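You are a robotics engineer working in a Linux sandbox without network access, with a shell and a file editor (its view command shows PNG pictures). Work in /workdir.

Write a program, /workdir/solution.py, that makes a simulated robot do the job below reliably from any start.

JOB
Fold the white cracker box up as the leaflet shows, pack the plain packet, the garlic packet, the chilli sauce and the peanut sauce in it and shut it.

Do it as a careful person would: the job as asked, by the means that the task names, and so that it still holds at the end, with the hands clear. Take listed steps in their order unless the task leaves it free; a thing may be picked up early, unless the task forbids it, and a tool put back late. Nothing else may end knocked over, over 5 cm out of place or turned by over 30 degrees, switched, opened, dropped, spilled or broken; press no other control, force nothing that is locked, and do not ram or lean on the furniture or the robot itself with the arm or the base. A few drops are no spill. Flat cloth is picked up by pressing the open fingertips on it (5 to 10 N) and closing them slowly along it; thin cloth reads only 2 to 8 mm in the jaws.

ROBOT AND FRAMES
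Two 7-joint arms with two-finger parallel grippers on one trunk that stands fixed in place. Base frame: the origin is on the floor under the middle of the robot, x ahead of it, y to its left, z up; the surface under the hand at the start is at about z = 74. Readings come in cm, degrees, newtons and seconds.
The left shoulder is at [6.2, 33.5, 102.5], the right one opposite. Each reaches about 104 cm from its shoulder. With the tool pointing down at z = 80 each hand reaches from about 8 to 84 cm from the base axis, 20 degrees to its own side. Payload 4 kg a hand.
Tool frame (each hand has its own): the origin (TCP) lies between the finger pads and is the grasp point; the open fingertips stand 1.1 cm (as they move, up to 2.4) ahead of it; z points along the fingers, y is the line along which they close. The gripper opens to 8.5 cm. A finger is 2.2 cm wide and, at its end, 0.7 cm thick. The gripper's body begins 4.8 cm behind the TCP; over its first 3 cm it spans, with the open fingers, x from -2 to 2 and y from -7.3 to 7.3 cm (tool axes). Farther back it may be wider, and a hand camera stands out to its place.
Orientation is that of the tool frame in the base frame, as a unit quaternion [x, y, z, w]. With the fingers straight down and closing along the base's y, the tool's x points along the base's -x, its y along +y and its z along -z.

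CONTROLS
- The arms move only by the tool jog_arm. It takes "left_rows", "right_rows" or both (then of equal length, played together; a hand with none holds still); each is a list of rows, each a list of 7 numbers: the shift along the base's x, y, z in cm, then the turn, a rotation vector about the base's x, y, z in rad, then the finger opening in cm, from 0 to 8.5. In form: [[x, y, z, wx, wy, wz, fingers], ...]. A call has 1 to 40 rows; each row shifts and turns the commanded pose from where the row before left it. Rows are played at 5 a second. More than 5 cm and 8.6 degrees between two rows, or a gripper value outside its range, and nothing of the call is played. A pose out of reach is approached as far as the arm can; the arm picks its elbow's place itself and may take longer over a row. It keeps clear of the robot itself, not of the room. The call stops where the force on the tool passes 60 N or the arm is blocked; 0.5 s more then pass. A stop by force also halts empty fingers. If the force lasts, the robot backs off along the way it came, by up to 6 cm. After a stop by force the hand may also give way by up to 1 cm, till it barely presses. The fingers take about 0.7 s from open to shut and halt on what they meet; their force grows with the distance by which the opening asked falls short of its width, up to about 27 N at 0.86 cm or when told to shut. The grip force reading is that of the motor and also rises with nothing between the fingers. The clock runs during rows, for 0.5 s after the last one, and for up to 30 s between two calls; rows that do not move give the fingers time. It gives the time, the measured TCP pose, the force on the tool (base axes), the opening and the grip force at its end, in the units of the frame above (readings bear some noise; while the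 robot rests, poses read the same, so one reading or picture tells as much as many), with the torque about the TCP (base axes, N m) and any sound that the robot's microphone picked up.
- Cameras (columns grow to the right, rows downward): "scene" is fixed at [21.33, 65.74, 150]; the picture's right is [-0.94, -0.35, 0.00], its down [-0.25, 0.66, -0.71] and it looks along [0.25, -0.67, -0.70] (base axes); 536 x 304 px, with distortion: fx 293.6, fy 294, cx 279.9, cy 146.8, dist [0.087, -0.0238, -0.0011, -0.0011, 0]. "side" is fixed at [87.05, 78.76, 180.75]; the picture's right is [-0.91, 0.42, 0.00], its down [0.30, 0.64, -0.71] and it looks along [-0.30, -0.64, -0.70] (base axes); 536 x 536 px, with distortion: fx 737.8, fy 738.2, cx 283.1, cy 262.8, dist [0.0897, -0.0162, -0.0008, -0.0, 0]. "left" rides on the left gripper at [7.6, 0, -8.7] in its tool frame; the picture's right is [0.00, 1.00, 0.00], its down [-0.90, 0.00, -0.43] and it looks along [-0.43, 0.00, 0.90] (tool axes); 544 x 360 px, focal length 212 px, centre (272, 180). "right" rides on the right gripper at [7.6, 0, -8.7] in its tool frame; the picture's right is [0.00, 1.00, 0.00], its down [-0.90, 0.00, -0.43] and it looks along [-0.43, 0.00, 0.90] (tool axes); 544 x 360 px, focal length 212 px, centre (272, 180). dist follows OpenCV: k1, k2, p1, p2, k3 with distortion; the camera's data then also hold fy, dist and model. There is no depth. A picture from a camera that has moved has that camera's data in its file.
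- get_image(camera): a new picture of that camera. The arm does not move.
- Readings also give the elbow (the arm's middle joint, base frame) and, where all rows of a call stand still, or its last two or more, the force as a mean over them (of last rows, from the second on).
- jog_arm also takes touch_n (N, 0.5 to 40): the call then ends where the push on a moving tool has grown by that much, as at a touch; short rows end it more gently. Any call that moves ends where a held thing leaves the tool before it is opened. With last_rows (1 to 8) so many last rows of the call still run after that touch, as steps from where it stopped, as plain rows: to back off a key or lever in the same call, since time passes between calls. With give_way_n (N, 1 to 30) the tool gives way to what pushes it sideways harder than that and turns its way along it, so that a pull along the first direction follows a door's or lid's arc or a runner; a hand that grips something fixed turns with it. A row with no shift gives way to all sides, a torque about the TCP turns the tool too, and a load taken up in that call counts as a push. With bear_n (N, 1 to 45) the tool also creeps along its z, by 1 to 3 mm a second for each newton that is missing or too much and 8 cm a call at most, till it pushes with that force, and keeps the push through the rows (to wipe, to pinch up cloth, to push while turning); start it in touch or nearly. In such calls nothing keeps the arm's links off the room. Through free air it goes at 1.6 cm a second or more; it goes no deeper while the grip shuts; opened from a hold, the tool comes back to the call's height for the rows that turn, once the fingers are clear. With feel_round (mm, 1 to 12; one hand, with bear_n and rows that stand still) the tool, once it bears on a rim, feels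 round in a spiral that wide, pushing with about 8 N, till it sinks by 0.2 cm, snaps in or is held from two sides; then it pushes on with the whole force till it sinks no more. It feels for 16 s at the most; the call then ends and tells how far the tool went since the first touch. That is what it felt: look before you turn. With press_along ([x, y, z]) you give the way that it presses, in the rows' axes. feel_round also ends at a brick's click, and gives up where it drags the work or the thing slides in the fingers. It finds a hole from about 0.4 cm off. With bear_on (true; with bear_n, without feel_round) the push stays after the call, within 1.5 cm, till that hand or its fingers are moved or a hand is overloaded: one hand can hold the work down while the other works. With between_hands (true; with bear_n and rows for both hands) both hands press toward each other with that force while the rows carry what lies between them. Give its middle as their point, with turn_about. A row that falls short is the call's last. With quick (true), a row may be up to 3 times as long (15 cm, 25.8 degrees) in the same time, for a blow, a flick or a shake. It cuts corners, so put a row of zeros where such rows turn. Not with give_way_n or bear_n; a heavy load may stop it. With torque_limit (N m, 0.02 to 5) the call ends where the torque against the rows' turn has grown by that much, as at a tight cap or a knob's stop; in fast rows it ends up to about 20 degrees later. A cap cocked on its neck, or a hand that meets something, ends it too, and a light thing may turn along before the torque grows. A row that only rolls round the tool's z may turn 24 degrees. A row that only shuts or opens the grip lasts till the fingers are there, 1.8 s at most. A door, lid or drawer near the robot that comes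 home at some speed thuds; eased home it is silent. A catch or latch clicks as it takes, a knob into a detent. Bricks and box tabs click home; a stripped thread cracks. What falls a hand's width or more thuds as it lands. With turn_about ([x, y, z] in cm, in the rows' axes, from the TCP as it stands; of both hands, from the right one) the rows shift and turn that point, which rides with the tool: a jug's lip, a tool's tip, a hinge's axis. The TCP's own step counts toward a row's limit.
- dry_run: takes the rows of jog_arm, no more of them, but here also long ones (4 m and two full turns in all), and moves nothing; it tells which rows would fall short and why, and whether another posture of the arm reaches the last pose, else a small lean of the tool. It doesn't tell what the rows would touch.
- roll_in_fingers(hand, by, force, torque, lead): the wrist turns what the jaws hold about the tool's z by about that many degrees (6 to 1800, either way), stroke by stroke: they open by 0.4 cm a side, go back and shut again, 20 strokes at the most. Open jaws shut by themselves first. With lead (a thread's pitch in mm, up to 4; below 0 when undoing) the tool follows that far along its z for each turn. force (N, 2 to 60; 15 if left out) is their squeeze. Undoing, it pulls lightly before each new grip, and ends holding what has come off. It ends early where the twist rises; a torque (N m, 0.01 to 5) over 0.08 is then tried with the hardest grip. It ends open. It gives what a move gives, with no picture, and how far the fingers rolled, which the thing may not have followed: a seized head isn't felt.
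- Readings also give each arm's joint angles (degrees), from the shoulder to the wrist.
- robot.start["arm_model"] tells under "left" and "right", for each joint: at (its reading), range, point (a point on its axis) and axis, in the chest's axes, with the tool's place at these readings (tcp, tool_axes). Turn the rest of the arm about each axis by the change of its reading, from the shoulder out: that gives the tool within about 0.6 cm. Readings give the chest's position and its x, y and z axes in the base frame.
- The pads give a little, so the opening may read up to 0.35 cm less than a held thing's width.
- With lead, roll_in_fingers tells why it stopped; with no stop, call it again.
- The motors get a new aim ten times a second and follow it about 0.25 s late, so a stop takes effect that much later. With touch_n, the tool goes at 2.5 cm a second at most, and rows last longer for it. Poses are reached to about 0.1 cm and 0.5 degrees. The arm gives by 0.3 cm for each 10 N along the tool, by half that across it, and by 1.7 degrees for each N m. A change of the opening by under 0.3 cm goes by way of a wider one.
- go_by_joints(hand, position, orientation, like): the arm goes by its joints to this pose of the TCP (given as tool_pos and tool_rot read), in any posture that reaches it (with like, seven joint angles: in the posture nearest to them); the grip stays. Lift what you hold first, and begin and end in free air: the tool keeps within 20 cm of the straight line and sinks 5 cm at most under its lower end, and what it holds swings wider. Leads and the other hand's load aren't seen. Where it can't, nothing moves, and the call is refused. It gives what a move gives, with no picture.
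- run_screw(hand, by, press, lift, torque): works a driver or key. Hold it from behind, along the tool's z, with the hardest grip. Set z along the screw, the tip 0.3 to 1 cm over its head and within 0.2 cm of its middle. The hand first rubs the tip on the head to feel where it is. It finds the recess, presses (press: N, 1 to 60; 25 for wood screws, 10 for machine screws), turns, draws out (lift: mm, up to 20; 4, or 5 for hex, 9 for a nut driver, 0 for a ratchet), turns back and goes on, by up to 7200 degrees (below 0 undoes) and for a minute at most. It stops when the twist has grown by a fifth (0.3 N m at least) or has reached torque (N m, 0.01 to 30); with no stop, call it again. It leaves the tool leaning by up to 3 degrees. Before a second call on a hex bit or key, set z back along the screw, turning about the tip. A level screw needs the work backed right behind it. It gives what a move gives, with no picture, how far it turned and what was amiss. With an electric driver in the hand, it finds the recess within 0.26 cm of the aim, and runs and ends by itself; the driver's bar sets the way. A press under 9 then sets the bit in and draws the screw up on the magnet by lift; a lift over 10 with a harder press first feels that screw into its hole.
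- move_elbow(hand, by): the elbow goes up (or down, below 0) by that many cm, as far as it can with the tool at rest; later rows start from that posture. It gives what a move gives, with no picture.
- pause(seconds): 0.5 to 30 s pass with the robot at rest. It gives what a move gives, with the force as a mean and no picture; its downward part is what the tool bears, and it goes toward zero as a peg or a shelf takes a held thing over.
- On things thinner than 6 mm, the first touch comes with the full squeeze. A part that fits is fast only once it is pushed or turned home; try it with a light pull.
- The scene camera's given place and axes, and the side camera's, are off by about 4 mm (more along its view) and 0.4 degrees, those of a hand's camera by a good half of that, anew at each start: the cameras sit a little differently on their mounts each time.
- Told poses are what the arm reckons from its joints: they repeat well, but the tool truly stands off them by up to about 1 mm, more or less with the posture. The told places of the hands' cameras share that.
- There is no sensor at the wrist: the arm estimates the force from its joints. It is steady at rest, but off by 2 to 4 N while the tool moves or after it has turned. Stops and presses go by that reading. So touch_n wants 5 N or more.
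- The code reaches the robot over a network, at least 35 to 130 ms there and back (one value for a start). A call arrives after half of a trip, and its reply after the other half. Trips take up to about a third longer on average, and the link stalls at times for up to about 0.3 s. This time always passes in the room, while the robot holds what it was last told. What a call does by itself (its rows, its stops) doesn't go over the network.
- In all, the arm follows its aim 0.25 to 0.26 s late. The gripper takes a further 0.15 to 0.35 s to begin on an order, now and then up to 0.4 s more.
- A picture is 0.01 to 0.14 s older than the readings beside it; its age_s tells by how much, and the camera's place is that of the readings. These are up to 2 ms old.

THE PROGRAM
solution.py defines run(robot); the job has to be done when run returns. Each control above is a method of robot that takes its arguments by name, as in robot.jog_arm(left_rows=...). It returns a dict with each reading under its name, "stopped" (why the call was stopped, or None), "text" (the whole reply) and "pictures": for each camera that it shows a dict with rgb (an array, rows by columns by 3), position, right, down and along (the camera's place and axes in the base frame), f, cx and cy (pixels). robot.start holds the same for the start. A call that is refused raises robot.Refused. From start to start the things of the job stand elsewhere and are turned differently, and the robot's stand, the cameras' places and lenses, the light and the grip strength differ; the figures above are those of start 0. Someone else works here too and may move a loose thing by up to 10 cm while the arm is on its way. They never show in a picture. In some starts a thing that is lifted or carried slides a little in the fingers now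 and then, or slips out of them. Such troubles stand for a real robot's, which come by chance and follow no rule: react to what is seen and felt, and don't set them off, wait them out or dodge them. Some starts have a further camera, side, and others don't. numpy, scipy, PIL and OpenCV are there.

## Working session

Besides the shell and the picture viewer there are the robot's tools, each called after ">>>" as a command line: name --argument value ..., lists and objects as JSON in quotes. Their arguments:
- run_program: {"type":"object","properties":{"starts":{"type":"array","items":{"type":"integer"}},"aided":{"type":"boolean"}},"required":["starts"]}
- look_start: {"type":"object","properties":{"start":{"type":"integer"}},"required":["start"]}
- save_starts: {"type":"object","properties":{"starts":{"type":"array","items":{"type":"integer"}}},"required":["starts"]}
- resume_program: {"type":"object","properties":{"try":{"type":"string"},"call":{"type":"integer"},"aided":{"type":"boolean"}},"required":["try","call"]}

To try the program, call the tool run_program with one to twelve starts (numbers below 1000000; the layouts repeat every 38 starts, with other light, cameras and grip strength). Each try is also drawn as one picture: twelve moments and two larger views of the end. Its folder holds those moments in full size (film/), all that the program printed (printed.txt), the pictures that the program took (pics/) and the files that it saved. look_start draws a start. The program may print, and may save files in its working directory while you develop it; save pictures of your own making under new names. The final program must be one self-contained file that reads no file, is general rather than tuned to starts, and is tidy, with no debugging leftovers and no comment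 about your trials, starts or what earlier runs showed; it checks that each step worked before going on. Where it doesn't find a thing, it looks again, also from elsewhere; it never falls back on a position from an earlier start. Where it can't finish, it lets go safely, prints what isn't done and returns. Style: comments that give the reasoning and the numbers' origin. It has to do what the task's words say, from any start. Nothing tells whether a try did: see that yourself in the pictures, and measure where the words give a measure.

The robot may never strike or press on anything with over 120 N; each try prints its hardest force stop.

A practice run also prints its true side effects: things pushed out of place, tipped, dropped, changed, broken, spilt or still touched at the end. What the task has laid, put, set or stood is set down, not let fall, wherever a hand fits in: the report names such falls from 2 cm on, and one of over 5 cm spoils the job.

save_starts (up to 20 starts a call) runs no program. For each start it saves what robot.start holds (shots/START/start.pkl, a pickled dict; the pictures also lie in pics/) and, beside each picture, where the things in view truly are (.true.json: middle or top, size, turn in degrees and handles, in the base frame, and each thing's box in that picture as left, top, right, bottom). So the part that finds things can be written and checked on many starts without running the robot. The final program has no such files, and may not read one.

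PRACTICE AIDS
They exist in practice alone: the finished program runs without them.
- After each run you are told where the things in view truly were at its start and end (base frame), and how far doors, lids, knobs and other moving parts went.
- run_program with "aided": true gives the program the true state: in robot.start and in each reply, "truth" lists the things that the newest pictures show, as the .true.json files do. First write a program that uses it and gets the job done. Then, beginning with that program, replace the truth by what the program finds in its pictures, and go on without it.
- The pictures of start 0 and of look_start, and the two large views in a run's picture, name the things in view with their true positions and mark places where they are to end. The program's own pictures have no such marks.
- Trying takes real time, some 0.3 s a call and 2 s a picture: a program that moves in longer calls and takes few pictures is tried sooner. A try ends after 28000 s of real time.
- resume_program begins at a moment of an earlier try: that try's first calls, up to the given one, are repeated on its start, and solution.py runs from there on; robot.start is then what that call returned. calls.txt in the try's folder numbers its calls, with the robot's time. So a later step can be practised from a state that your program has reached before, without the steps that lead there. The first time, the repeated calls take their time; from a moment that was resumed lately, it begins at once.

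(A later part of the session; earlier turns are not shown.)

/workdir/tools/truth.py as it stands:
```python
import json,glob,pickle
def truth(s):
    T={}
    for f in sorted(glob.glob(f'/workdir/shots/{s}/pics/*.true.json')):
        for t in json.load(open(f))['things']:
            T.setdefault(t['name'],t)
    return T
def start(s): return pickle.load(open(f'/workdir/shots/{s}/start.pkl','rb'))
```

```bash
cd /workdir && cat src/60_pack.py; cat dv/dbg.py dv/all.py dv/zz.py; ls dv
```

```text
# ---------------------------------------------------------------------------------------
# Packing.
# ---------------------------------------------------------------------------------------

# Two rows, with a finger's room between them, and clear of where wings and flap come down.
SLOTS = {PLAIN: (-2.7, 4.1), GARLIC: (-2.7, -2.6), CHILLI: (5.2, 3.5), PEANUT: (5.2, -2.7)}
GRIP_HEIGHT = 1.4   # of the fingertips above a thing's foot
WORLD = Frame(0, 0, 0)


def hand_balls(opening):
    """Balls (x, y, z, radius) that cover the hand, in tool axes from between the fingertips."""
    balls = [(7.6, 0, -11.5, 3), (0, 0, -16, 4.8), (0, 0, -24, 4.8), (0, 0, -32, 6)]
    finger = (0.3, -0.5, 0.6), (0.3, -1.7, 0.6), (0.7, -3, 1), (1.2, -5.5, 1.6)
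    for s in (-1, 1):
        balls.append((0, s * 2.6, -10.5, 3.8))
        balls += [(x, s * (opening / 2 + out), z, radius)
                  for x in (-0.5, 0.5) for out, z, radius in finger]
    return np.array(balls)


class Grip(NamedTuple):
    heading: float  # of the camera's side of the hand
    pitch: float    # lean about the closing line
    roll: float     # lean to the side
    along: float    # from the thing's middle towards the heading
    opening: float

    def rot(self):
        return turn(UP, self.heading) * turn(EX, self.roll) * turn(EY, self.pitch) * upright(EX)

    def point(self):
        """Where the fingertips are, from the middle of the thing's foot."""
        return vec(*self.along * vec(*cs(self.heading)), GRIP_HEIGHT)


class Packer(Folder):
    def within(self, pose):
        x, y, _ = self.frame.local((*pose[:2], 0))
        return abs(x) < SIDE_X and abs(y) < BACK_Y

    def inside(self, name):
        return self.within(self.goods[name])

    def foot(self, name):
        return vec(*self.goods[name][:2], CARD * self.inside(name))

    def in_slot(self, name):
        """Whether a thing lies in the box, close enough to its slot to hinder nothing."""
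        if name not in self.goods:
            return False
        corners = self.frame.local(outline(name, self.goods[name]))
        off = self.frame.local((*self.goods[name][:2], 0))[:2] - SLOTS[name]
        return (np.abs(off).max() < 1.3 and np.abs(corners[:, 0]).max() < 8.6
                and corners[:, 1].min() > -6.4)

    def crowding(self, name):
        """A function that gives the cost of having the fingertips at a point: how deep the hand
        then reaches into anything but the thing named, and how far the arm is stretched. A grip
        that has one of the box's walls between the fingers is out of the question."""
        room = self.table.room(least=11)
        near = [np.linspace(faces, np.roll(faces, 1, 1), 40).reshape(-1, 3)
                for faces in card_faces(self.frame, self.angles).values()]
        for other in set(self.goods) - {name}:
            corners = outline(other, self.goods[other]) + UP * (GOODS_HEIGHT - 0.5)
            near += [np.linspace(a, b, 40 // len(corners), endpoint=False)
                     for a, b in zip(corners, np.roll(corners, 1, 0))]
        near = cKDTree(np.concatenate(near))

        def crowding(point, rot, opening):
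            point, balls = WORLD.world(point), hand_balls(opening)
            tips = point + np.outer((-0.5, 0.5), rot.apply(EY * opening))
            if point[2] < TABLE_Z + WALL_TOP and self.within(tips[0]) != self.within(tips[1]):
                return np.inf
            centres = point + rot.apply(balls[:, :3])
            _, from_wall, height = self.table.frame.local(centres).T
            gaps = np.array([near.query(centres)[0] - 0.4, from_wall - 1.5, height,
                             # The leaflet leans back, and so leaves more room higher up.
                             room(centres) + 0.5 * height]) - balls[:, 3]
            stretch = self.arms.chain[self.packer].stretch(Pose(point, rot))
            return 12 * (np.minimum(gaps, 0) ** 2).sum() + max(0, stretch - 69) ** 2
        return crowding

    def plan_grip(self, name):
        """The grip that keeps the hand clear of everything round a thing, with the least lean.

        A lean about the closing line is kept till the thing is set down. A sideways lean is not,
        and it costs more, since the pads then hold the thing by its edges. A packet that is held
        off its middle may swing down, so that is the last resort.
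        """
        arms, foot, crowding = self.arms, self.foot(name), self.crowding(name)
        headings = self.goods[name][2] + vec(0, 180) if name in PACKETS else range(0, 360, 15)
        options = []
        for choice in product(headings, (0, -10, 10, -20, 20, -30, 30), (0, -8, 8, -16, 16),
                              (0, -1.6, 1.6, -3.2, 3.2) if name in PACKETS else [0], (7.0, 6.0)):
            grip = Grip(*choice)
            options.append((crowding(foot + grip.point(), grip.rot(), grip.opening)
                            + (grip.pitch / 16) ** 2 + (grip.roll / 5.5) ** 2
                            + (grip.along / 0.8) ** 2 + 7 - grip.opening, grip))
        best, least = None, np.inf
        for cost, grip in sorted(options)[:60]:
            for way in (0, 180):
                twist = abs(wrap(self.frame.yaw + way - grip.heading))
                if cost < least and twist < 140:
                    down = grip._replace(heading=way, roll=0)
                    end = self.in_box(name, down)
                    # The slots leave room for the fingers, but a leaning hand may meet a wall.
                    total = (cost + twist / 90 + crowding(WORLD.local(end.tips()), end.rot, 0)
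                             + arms.posture(self.packer, self.gripping(foot, grip), [end])[0])
                    if total < least:
                        best, least = (grip, down), total
        if best is None:
            raise Trouble(f'the hand cannot get at the {name}')
        return best

    def gripping(self, foot, grip, opening=8.5, back=0.0):
        """The hand round a thing whose foot is given in the base frame, or so far back from it."""
        return self.at(foot + grip.point(), grip.rot(), opening, UP * back, WORLD)

    def in_box(self, name, down, opening=5.0):
        return self.at(vec(*SLOTS[name], CARD) + down.point(), down.rot(), opening)

    def notice(self, name):
        """Update where the goods round one of them are, from higher up if it is not seen."""
        arms, base = self.arms, self.foot(name)[2]
        home = arms.aim[self.packer]
        for shift in ((0, 0, 0), (-3, 3, 5)):
            if any(shift):
                arms.jog(self.packer, home.moved(shift))
            found = self.goods_in(arms.view(self.packer), self.goods[name], 14, base)
            if any(shift):
                arms.jog(self.packer, home)
            self.goods.update((other, pose) for other, pose in found.items()
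                              if other == name or not self.within(self.goods.get(other, pose)))
            if name in found:
                return
        del self.goods[name]
        raise Trouble(f'the {name} is not where it was')

    def approach(self, name):
        """Bring the hand over a thing, with a last look from close by. Should it or a neighbour
        have been moved, the grip is planned anew. Gives the grips to take it and to set it down."""
        for _ in range(3):
            known, (grip, down) = dict(self.goods), self.plan_grip(name)
            self.station(self.packer, self.foot(name) + UP * 17, grip.rot(), 8.5, frame=WORLD,
                         then=[self.gripping(self.foot(name), grip), self.in_box(name, down)])
            for close in (False, True):
                self.notice(name)
                changes = {other: np.abs(wrap(pose - known.get(other, pose + 9), 180))
                           for other, pose in self.goods.items()}
                if any((change > (1.5, 1.5, 12)).any() for change in changes.values()):
                    break
                twist = wrap(self.goods[name][2] - known[name][2], 180)
                aligned = grip._replace(heading=grip.heading + twist)
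                if close:
                    return aligned, down
                self.arms.jog(self.packer, self.gripping(self.foot(name), aligned, back=6.6))
        raise Trouble(f'the things round the {name} do not lie still')

    def grasp(self, name, pose, width, back):
        """Feel the way down to a pose from so far back along the fingers, and close them."""
        arms = self.arms
        arms.jog(self.packer, pose.moved(pose.rot.apply(DOWN) * back), still=2)
        if arms.jog(self.packer, pose, step=0.5, touch_n=10):
            raise Trouble(f'a finger met something beside the {name}')
        # Asking for 0.9 less than the width gives the full grip; the pads give up to 0.35.
        arms.jog(self.packer, pose.moved(opening=width - 0.9), still=5)
        if abs(arms.pose(self.packer).opening - width) > 0.65:
            raise Trouble(f'the {name} is not between the fingers')
        arms.carrying, self.taken_at = name, pose.position

    def carry(self, name, down):
        """Bring the thing over its slot, no higher than it takes to pass goods and walls."""
        arms, start = self.arms, self.arms.aim[self.packer]
        end = self.in_box(name, down, arms.pose(self.packer).opening)
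        # Should a packet swing down, its end hangs this far below its foot's level.
        droop = PACKET_HALF[0] + abs(down.along) - 2 if down.along else 0
        spin, path = (end.rot * start.rot.inv()).as_rotvec(), []
        for share in np.linspace(0, 1, 14):
            position = start.position + share * (end.position - start.position)
            outside = np.maximum(np.abs(self.frame.local(position)[:2]) - (10, 8.5), 0)
            # 1.2 over the goods, and 2 over the walls from where a packet's end may meet them.
            lift = np.interp(np.linalg.norm(outside), (7, 10), (6.8, 4.6)) + droop
            rot = Rot.from_rotvec(spin * np.clip((share - 0.25) / 0.6, 0, 1)) * start.rot
            path.append(Pose(position + UP * lift, rot, start.opening))
        arms.jog(self.packer, *path, step=2.5, swing=6)
        return end.moved(opening=start.opening)

    def set_down(self, name, down):
        arms, end = self.arms, self.carry(name, down)
        if not arms.holds(self.packer):
            raise Trouble(f'the {name} has slipped out')
        arms.jog(self.packer, end, step=0.5, touch_n=6)
        if arms.pose(self.packer).position[2] > end.position[2] + 1.5:
            # It has met a wall or a neighbour: see whether the box is still where it was.
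            arms.jog(self.packer, end.moved(UP * 14))
            self.look(self.packer)
            end = self.in_box(name, down, arms.pose(self.packer).opening).moved(opening=end.opening)
            arms.jog(self.packer, end.moved(UP * 10))
            # This push is hard enough to level a packet that hangs askew.
            arms.jog(self.packer, end, step=0.5, touch_n=14)
        self.let_go()

    def inspect(self, *awaited):
        """See which goods lie in the box, from up to three places, as lids glare from some."""
        expected = {*awaited, *filter(self.inside, self.goods)}
        missing = set(expected)
        rot = self.frame.rot.inv() * self.arms.aim[self.packer].rot
        camera = np.sign(rot.apply(EX)[0]) * EX
        for place in (vec(0, -1, 21), vec(0, 3, 19) - 7 * camera, vec(0, -6, 23) + 2 * camera):
            self.station(self.packer, place, upright(camera), 8.5)
            view = self.look(self.packer)
            found = self.goods_in(view, self.frame.origin, 10, CARD)
            found = {name: pose for name, pose in found.items()
                     if name in expected and self.within(pose)}
            self.goods.update(found)
            missing -= set(found)
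            if not missing:
                break
        for name in missing:
            self.goods.pop(name, None)

    def free_spot(self, near):
        """A place on the table's right part with 10 of room round it, or as much as there is."""
        taken = [faces[1] for faces in card_faces(self.frame, self.angles).values()]
        room = self.table.room(taken + [outline(*item) for item in self.goods.items()], least=11)
        spots = self.table.frame.world(list(product(range(12, 33, 2), range(14, 45, 2), [0])))
        worth = np.minimum(room(spots), 10) - np.linalg.norm((spots - near)[:, :2], axis=1) / 20
        return WORLD.local(spots[worth.argmax()])

    def plan_righting(self, name, pose, lie, width):
        """The hand's path from taking a tipped or leaning thing to setting it on a free spot.

        A cup falls back on its foot from up to 50 off upright, a packet on a face from up to 56;
        30 to 35 are left to that, so that the hand need not lean far.
        """
        middle, crowding = vec(*pose[:2], lie.height), self.crowding(name)
        spot, takes, options = self.free_spot(middle) + UP * 2.6, [], []
        length = (turn(UP, pose[2]) * turn(lie.axis, lie.tilt)).apply(
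            3 * EX if name in PACKETS else 0.5 * UP)
        for way, pitch, along, play in product((0, 180), range(-30, 31, 10), (-1, 0, 1),
                                               (2.6, 1.8, 1.1)):
            rot = Grip(pose[2] + way + 90 * (name in CUPS), pitch, 0, 0, 0).rot()
            point = middle + along * length
            takes.append((crowding(point, rot, width + play) + crowding(point, rot, width)
                          + (pitch / 20) ** 2 + abs(along) + 2 * (2.6 - play) ** 2,
                          self.at(point, rot, width + play, frame=WORLD)))
        axis = turn(UP, pose[2]).apply(lie.axis)
        tilts = {90: (55, -55), 83: (55,)}.get(lie.tilt, [lie.tilt])
        for (cost, take), tilt, spin in product(sorted(takes, key=itemgetter(0))[:40], tilts,
                                                range(-90, 91, 30)):
            rot = turn(UP, spin) * turn(axis, -tilt) * take.rot
            put = self.at(spot, rot, width - 0.9, frame=WORLD)
            # With the wrist near the shoulder, a turn of the hand would swing the elbow about.
            cramped = max(0, 42 - self.arms.chain[self.packer].stretch(put))
            cost += (crowding(spot, rot, width + 0.9) + cramped ** 2 / 10 + abs(spin) / 60
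                     + 5 * (1 + rot.apply(UP)[2]))
            options.append((cost, [take, Pose(take.position + UP * 7, take.rot, put.opening),
                                   Pose(put.position + UP * 7, take.rot, put.opening),
                                   put.moved(UP * 4), put]))
        for cost, path in sorted(options, key=itemgetter(0))[:60]:
            # Up to 4, the joints stay some 10 from their ends and the arm clear of the wall.
            if cost < np.inf and self.arms.posture(self.packer, path[0], path[1:])[0] < 4:
                return path
        raise Trouble(f'the arm has no room to turn the {name}')

    def turn_upright(self, name, pose, lie):
        """Take a tipped or leaning thing to a free spot and set it there the right way up."""
        width = GOODS_HEIGHT if lie.tilt == 90 else breadth(name)
        take, *way, put = self.plan_righting(name, pose, lie, width)
        self.station(self.packer, (*pose[:2], 18), take.rot, take.opening, [take, *way], WORLD)
        self.grasp(name, take, width, 7)
        self.arms.jog(self.packer, *way, step=2, swing=5)
        self.arms.jog(self.packer, put.moved(DOWN), step=0.5, touch_n=6)
        self.let_go()
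        return put.position * (1, 1, 0)

    def set_right(self, name):
        """See how a thing lies that was lost on the way, as one of the walls may have tipped it.
        It counts as fallen, and is not picked up in the usual way, as long as it is seen tipped."""
        for _ in range(2):
            self.inspect()
            place, views = self.fallen[name], []
            for offset in ((-7, 0, 18), (0, -12, 21), (0, 12, 21), (5, 0, 18)):
                self.station(self.packer, place + offset, upright(EX), 8.5, frame=WORLD)
                views.append(self.arms.view(self.packer))
            contrast, pose, lie = find_fallen(views, self.table.colour[self.packer], name, place,
                                              self.frame)
            self.goods.pop(name, None)
            if contrast < 0.5:      # a true match has 0.7 or more: seek it all over the table
                break
            if lie.flat():
                self.goods[name] = pose
                break
            self.fallen[name] = self.turn_upright(name, pose, lie)
        else:
            raise Trouble(f'the {name} does not stay upright')
        del self.fallen[name]

    def pack(self, name):
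        if self.packer == 'right' and self.tip('left')[1] < 25:
            self.park('left', 28)
        if name in self.fallen:
            self.set_right(name)
        if self.attempt or not any(map(self.inside, self.goods)):
            self.inspect(*{name} - set(self.goods))
        if name not in self.goods:
            self.seek([name])
        if name not in self.goods:
            raise Trouble(f'the {name} is not to be seen')
        if self.in_slot(name):
            return
        grip, down = self.approach(name)
        if not self.in_slot(name):      # seen from close by, it may lie well after all
            pose = self.gripping(self.foot(name), grip, breadth(name))
            self.grasp(name, pose.moved(opening=grip.opening), breadth(name), 4.2)
            del self.goods[name]
            self.set_down(name, down)
            self.inspect(name)
            if name not in self.goods:
                self.fallen[name] = self.frame.world((*SLOTS[name], 0)) * (1, 1, 0)
        if not self.in_slot(name):
            raise Trouble(f'the {name} does not lie in its place')

    def check_goods(self):
        """The last look into the box has shown all four; one that was pushed is put back."""
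        for name in SLOTS:
            if not self.in_slot(name):
                self.pack(name)
import re as _re, pickle as _pk, builtins as _bi, time as _time
np.set_printoptions(precision=2, suppress=True, linewidth=200)
_LOG=open('log.txt','w')
def print(*a): _LOG.write(' '.join(map(str,a))+'\n'); _LOG.flush()
SHORT={'left side':'LS','right side':'RS','left front ear':'LFE','right front ear':'RFE','left back ear':'LBE','right back ear':'RBE','front wall':'FW','wall top':'WT','inner wall':'IW','back wall':'BW','lid':'LID','left lid wing':'LW','right lid wing':'RW','lid flap':'FL'}
MINE={('side',-1):'LS',('side',1):'RS',('front ear',-1):'LFE',('front ear',1):'RFE',('back ear',-1):'LBE',('back ear',1):'RBE','front':'FW','top':'WT','inner':'IW','back':'BW','lid':'LID',('wing',-1):'LW',('wing',1):'RW','flap':'FL'}
_D=dict(T={},new={},seen={},n=0,job=None,depth=0)
_call=Arms.call
def _take(r):
    if r.get('truth'):
        tr=r['truth']; tr=tr['things'] if isinstance(tr,dict) else tr
        _D['new']={t['name'].replace('white cracker box ',''):t for t in tr}; _D['T'].update(_D['new'])
def _dcall(self,name,**a):
    try: r=_call(self,name,**a)
    except Trouble as e: print('  REFUSED',name,str(e)[:250]); raise
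    _D['n']+=1
    for l in r.get('text','').split('\n'):
        if l and not _re.match(r'(left|right)_|chest|time|(left|right) joints allow|taken|stops so far|hardest press',l): print('  TEXT',_D['n'],l[:110],*[_f(self.force(h),0) for h in HANDS if 'stop' in l])
    _take(r)
    if name=='get_image':
        c=a['camera']; p=r['pictures'][c]; j=_D['job']
        _pk.dump(dict(cam=c,pic=p,truth=_D['new'],T=_D['T'],opening=self.state.get(c+'_opening'),mount=self.mount.get(c),joints={h:self.state[h+'_joint angles'] for h in HANDS},frame=j and j.frame and j.frame.pose,angles=j and j.angles,springy=j and j.springy),open('v%03d_%s.pkl'%(_D['n'],c),'wb'))
    return r
Arms.call=_dcall
def _truepose(T=None):
    T=T or _D['new']; b=T.get('white cracker box')
    if not b: return None
    p={k:np.array(v['pivot'][:2]) for k,v in T.items() if 'pivot' in v}; yaw=b['yaw']
    for a,c,o in(('left side','right side',0),('front wall','back wall',90)):
        if a in p and c in p: d=p[c]-p[a]; yaw=np.clip(np.degrees(np.arctan2(d[1],d[0]))-o,b['yaw']-.5,b['yaw']+.5); break
    return vec(*b['centre'][:2],yaw)
def _changes():
    t=_D['new']; out=[]
    for k,v in SHORT.items():
        if k in t and abs(t[k]['now']-_D['seen'].get(k,0))>2.5: _D['seen'][k]=t[k]['now']; out.append(f"{v}={t[k]['now']:.0f}")
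    return ' '.join(out)
_f=lambda v,n=1:','.join(f'{x:.{n}f}' for x in v)
def _err(j):
    p=_truepose()
    return '' if p is None or j.frame is None else 'e(%s)'%_f(j.frame.pose-p)
def _trace(cls,name,show):
    old=getattr(cls,name)
    def new(self,*a,**k):
        _D['job']=self
        try: r=old(self,*a,**k)
        except Trouble as e: raise
        s=show(self,r,*a,**k)
        if s is not None: print(f"{_D['n']} {name}",s,_changes())
        return r
    setattr(cls,name,new)
_fit=fit_box
def fit_box(*a,**k): r=_fit(*a,**k); _D['fit']=r[2:]; return r
def _hand(j,h): return f"{h[0]}({_f(j.tip(h))}) F({_f(j.frame.rot.inv().apply(j.arms.force(h)),0)})"
_trace(Bench,'look',lambda j,r,h,*c: f"{h[0]} {_err(j)} {_D['fit'][0]}/{_D['fit'][1]} "+' '.join(f"{MINE[n]}~{j.angles[n]:.0f}" for n in c))
_trace(Bench,'survey',lambda j,r: f"t={j.arms.state['time']:.0f} {_f(j.frame.pose)} {_err(j)} table {_f(j.table.frame.pose)} goods {len(j.goods)}")
_trace(Bench,'best_place',lambda j,r,*a,**k: f"{_f(j.frame.pose,0)} -> {_f(r.pose,0)}")
_trace(Bench,'pin',lambda j,r,h,*a: _hand(j,h))
_ea=ear_angle
def ear_angle(*a): r=_ea(*a); print('  ear~',r); return r
for _n in 'lift_edge lift_front fold_over tip_front catch_front roll_front seat_front'.split(): _trace(Folder,_n,lambda j,r,*a,**k:_err(j))
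def _save(j,tag):
    _pk.dump(dict(frame=j.frame.pose,angles=j.angles,springy=j.springy,holding=j.holding,roles=(j.remote,j.fore,j.aft,j.packer),goods=j.goods,wall=0,table=dict(vars(j.table),frame=j.table.frame.pose),mount=j.arms.mount,aim={h:(p.position,p.rot.as_quat(),p.opening) for h,p in j.arms.aim.items()},model=j.arms.robot.start['arm_model'],n=_D['n']),open(f's_{tag}.pkl','wb'))
def _load(cls,robot,path):
    S=_pk.load(open('/workdir/runs/'+path,'rb')); robot.start['arm_model']=S['model']; j=cls(robot); _D['job']=j; _D['n']=S['n']
    j.frame=Frame(*S['frame']); j.angles=S['angles']; j.springy=S['springy']; j.holding=S['holding']; j.remote,j.fore,j.aft,j.packer=S.get('roles',(False,'right','left','right')); vars(j.table).update(S['table']); j.arms.mount=S['mount']; j.arms.wall=j.table.frame=Frame(*j.table.frame); j.goods=S['goods']
    j.arms.aim={h:Pose(p,Rot.from_quat(q),g) for h,(p,q,g) in S['aim'].items()}; return j
def _arms(robot): _take(robot.start)
def _gerr(j,n):
    t=_D['new'].get(n)
    if not t or n not in j.goods: return f'{n[:2]}?'
    g=j.goods[n]; tp=_truepose(_D['T']); L=Frame(*tp).local(np.array(t['centre']))
    return f"{n[:2]} err({_f(g[:2]-t['centre'][:2])}"+(f",{wrap(g[2]-t['yaw'],180):.0f}" if n in PACKETS else '')+f") true in box({_f(L)}"+(f",{wrap(t['yaw']-tp[2],180):.0f}" if n in PACKETS else '')+")"
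_trace(Packer,'notice',lambda j,r,n: f"{_gerr(j,n)}")
_trace(Packer,'plan_grip',lambda j,r,n: f"{n} {_f(r[0])} way {r[1][0]}")
_trace(Packer,'grasp',lambda j,r,n,*g: f"g={j.arms.pose(j.packer).opening:.2f} {j.arms.state[j.packer+'_grip_force']:.0f}N")
_trace(Packer,'carry',lambda j,r,n,d: f"g={j.arms.pose(j.packer).opening:.2f} {_gerr(j,n)[-28:]}")
_trace(Packer,'set_down',lambda j,r,n,d: f"{_err(j)}")

_steps=steps
def steps(j):
    _D['job']=j
    def wrapped(i,m):
        def f(*a):
            try: m(*a)
            except Trouble: print(_D['n'],'FAIL',i,_err(j),_changes()); raise
            print(f"{_D['n']} == {i} {m.__name__ if m.__name__!='new' else 'survey'} t={j.arms.state['time']:.0f}",_err(j),_changes()); _save(j,i)
        return f
    return [(w,wrapped(i,m),*a) for i,(w,m,*a) in enumerate(_steps(j))]
def _resume(robot,run,i,upto=99):
    j=_load(Packer,robot,f'{run}/s_{i}.pkl'); return j,steps(j)[i+1:upto+1]
_run0=run
def run(robot):
    _run0(robot); j=_D['job']; j.arms.wait(20); print('wait',_D['new'].get('lid',{}).get('now'))
_run=run
def run(robot):
    import traceback
    try: _arms(robot); _run(robot)
    except Trouble as e: print('GAVE UP',str(e)[:100])
    except Exception: print('CRASH',traceback.format_exc()[-900:])
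all.py
dbg.py
e1.py
e2.py
e3.py
e4.py
e5.py
e6.py
e7.py
e8.py
e9.py
fine.py
fold.py
survey.py
zz.py
```

```bash
cd /workdir && cat tools/mosaic.py; sed -n 36,100p runs/111_start3573/calls.txt | awk '{printf "%s %s %s | ", $1,$2,$4}'; echo; sed -n 440,525p runs/111_start3573/calls.txt | awk '{printf "%s %s %s | ", $1,$2,$4}'; python3 - <<'E'
import cv2,numpy as np
d='runs/111_start3573/pics/'
def mos(names,out,cols):
    ims=[]
    for n in names:
        im=cv2.imread(d+n+'.png'); cv2.putText(im,n,(5,20),0,0.7,(0,255,255),2); ims.append(im)
    while len(ims)%cols: ims.append(np.zeros_like(ims[0]))
    cv2.imwrite(out,np.vstack([np.hstack(ims[i:i+cols]) for i in range(0,len(ims),cols)]))
mos(['060_left','067_left','074_right','081_left','096_right','101_left','102_left','117_right','125_left'],'/tmp/m1.png',3)
mos(['457_left','461_right','485_right','492_right','515_right','521_right','545_right','550_right','574_right'],'/tmp/m2.png',3)
E
```

```text
import sys; sys.path.insert(0,'/workdir/tools')
from truth import *; from top import *
cam=sys.argv[1]; ids=list(map(int,sys.argv[2:])); ims=[]
for s in ids:
    c=start(s)['pictures'][cam]; im=top(c,20,110,-60,75,3.2)[:,:,::-1].copy()
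    for x in range(20,111,10): cv2.line(im,(0,int((110-x)*3.2)),(6,int((110-x)*3.2)),(0,255,255),1)
    for y in range(-60,76,20): cv2.putText(im,str(y),(int((75-y)*3.2)-8,im.shape[0]-3),0,0.35,(0,255,255))
    cv2.putText(im,str(s),(10,20),0,0.7,(0,0,255),2); ims.append(im)
while len(ims)%4: ims.append(ims[0]*0)
cv2.imwrite('/workdir/view/a.png',np.vstack([np.hstack(ims[i:i+4]) for i in range(0,len(ims),4)]))
36 112.3 jog_arm | 37 113.6 jog_arm | 38 115.7 jog_arm | 39 117.0 jog_arm | 40 117.1 get_image | 41 120.4 jog_arm | 42 122.0 jog_arm | 43 125.6 jog_arm | 44 131.9 go_by_joints | 45 132.7 jog_arm | 46 132.8 get_image | 47 135.2 jog_arm | 48 137.2 jog_arm | 49 143.9 jog_arm | 50 145.9 jog_arm | 51 147.9 jog_arm | 52 148.0 get_image | 53 160.1 go_by_joints | 54 161.0 jog_arm | 55 173.0 go_by_joints | 56 173.8 jog_arm | 57 173.9 get_image | 58 176.6 jog_arm | 59 178.7 jog_arm | 60 180.7 jog_arm | 61 182.1 jog_arm | 62 183.3 jog_arm | 63 183.4 get_image | 64 186.2 jog_arm | 65 187.2 jog_arm | 66 189.1 jog_arm | 67 191.3 jog_arm | 68 193.0 jog_arm | 69 194.0 jog_arm | 70 195.4 jog_arm | 71 196.4 jog_arm | 72 198.7 jog_arm | 73 200.3 jog_arm | 74 203.1 go_by_joints | 75 203.9 jog_arm | 76 204.0 get_image | 77 206.7 jog_arm | 78 208.7 jog_arm | 79 210.5 jog_arm | 80 211.9 jog_arm | 81 212.0 get_image | 82 212.4 get_image | 83 216.0 jog_arm | 84 217.8 jog_arm | 85 219.6 jog_arm | 86 220.6 jog_arm | 87 223.2 jog_arm | 88 224.9 jog_arm | 89 226.5 jog_arm | 90 227.7 jog_arm | 91 230.8 jog_arm | 92 233.2 jog_arm | 93 235.8 go_by_joints | 94 236.6 jog_arm | 95 236.8 get_image | 96 240.2 jog_arm | 97 242.2 jog_arm | 98 244.1 jog_arm | 99 245.5 jog_arm | 100 246.7 jog_arm | 
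440 1012.2 jog_arm | 441 1014.5 go_by_joints | 442 1015.4 jog_arm | 443 1015.5 get_image | 444 1018.2 jog_arm | 445 1019.9 jog_arm | 446 1021.5 jog_arm | 447 1022.7 jog_arm | 448 1023.9 jog_arm | 449 1025.1 jog_arm | 450 1029.0 jog_arm | 451 1031.0 jog_arm | 452 1032.8 jog_arm | 453 1033.8 jog_arm | 454 1035.6 jog_arm | 455 1037.2 jog_arm | 456 1039.1 jog_arm | 457 1047.7 pause | 458 1051.7 jog_arm | 459 1053.1 jog_arm | 460 1054.5 jog_arm | 461 1056.1 jog_arm | 462 1058.3 jog_arm | 463 1061.3 go_by_joints | 464 1062.2 jog_arm | 465 1067.8 pause | 466 1067.9 get_image | 467 1071.4 go_by_joints | 468 1072.2 jog_arm | 469 1073.6 jog_arm | 470 1075.4 jog_arm | 471 1075.5 get_image | 472 1078.2 jog_arm | 473 1079.8 jog_arm | 474 1081.5 jog_arm | 475 1082.8 jog_arm | 476 1084.1 jog_arm | 477 1085.3 jog_arm | 478 1089.1 jog_arm | 479 1091.1 jog_arm | 480 1093.7 jog_arm | 481 1094.5 jog_arm | 482 1095.7 jog_arm | 483 1097.5 jog_arm | 484 1099.3 jog_arm | 485 1108.0 pause | 486 1112.8 jog_arm | 487 1114.9 jog_arm | 488 1116.3 jog_arm | 489 1117.8 jog_arm | 490 1119.8 jog_arm | 491 1122.8 go_by_joints | 492 1123.7 jog_arm | 493 1129.3 pause | 494 1129.4 get_image | 495 1132.4 go_by_joints | 496 1133.2 jog_arm | 497 1134.9 jog_arm | 498 1136.5 jog_arm | 499 1136.7 get_image | 500 1140.7 jog_arm | 501 1142.3 jog_arm | 502 1143.7 jog_arm | 503 1145.2 jog_arm | 504 1146.4 jog_arm | 505 1147.6 jog_arm | 506 1151.4 jog_arm | 507 1153.4 jog_arm | 508 1155.4 jog_arm | 509 1156.4 jog_arm | 510 1157.5 jog_arm | 511 1159.2 jog_arm | 512 1161.0 jog_arm | 513 1169.6 pause | 514 1173.6 jog_arm | 515 1175.2 jog_arm | 516 1176.8 jog_arm | 517 1178.2 jog_arm | 518 1180.2 jog_arm | 519 1182.5 go_by_joints | 520 1183.3 jog_arm | 521 1188.9 pause | 522 1189.0 get_image | 
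```

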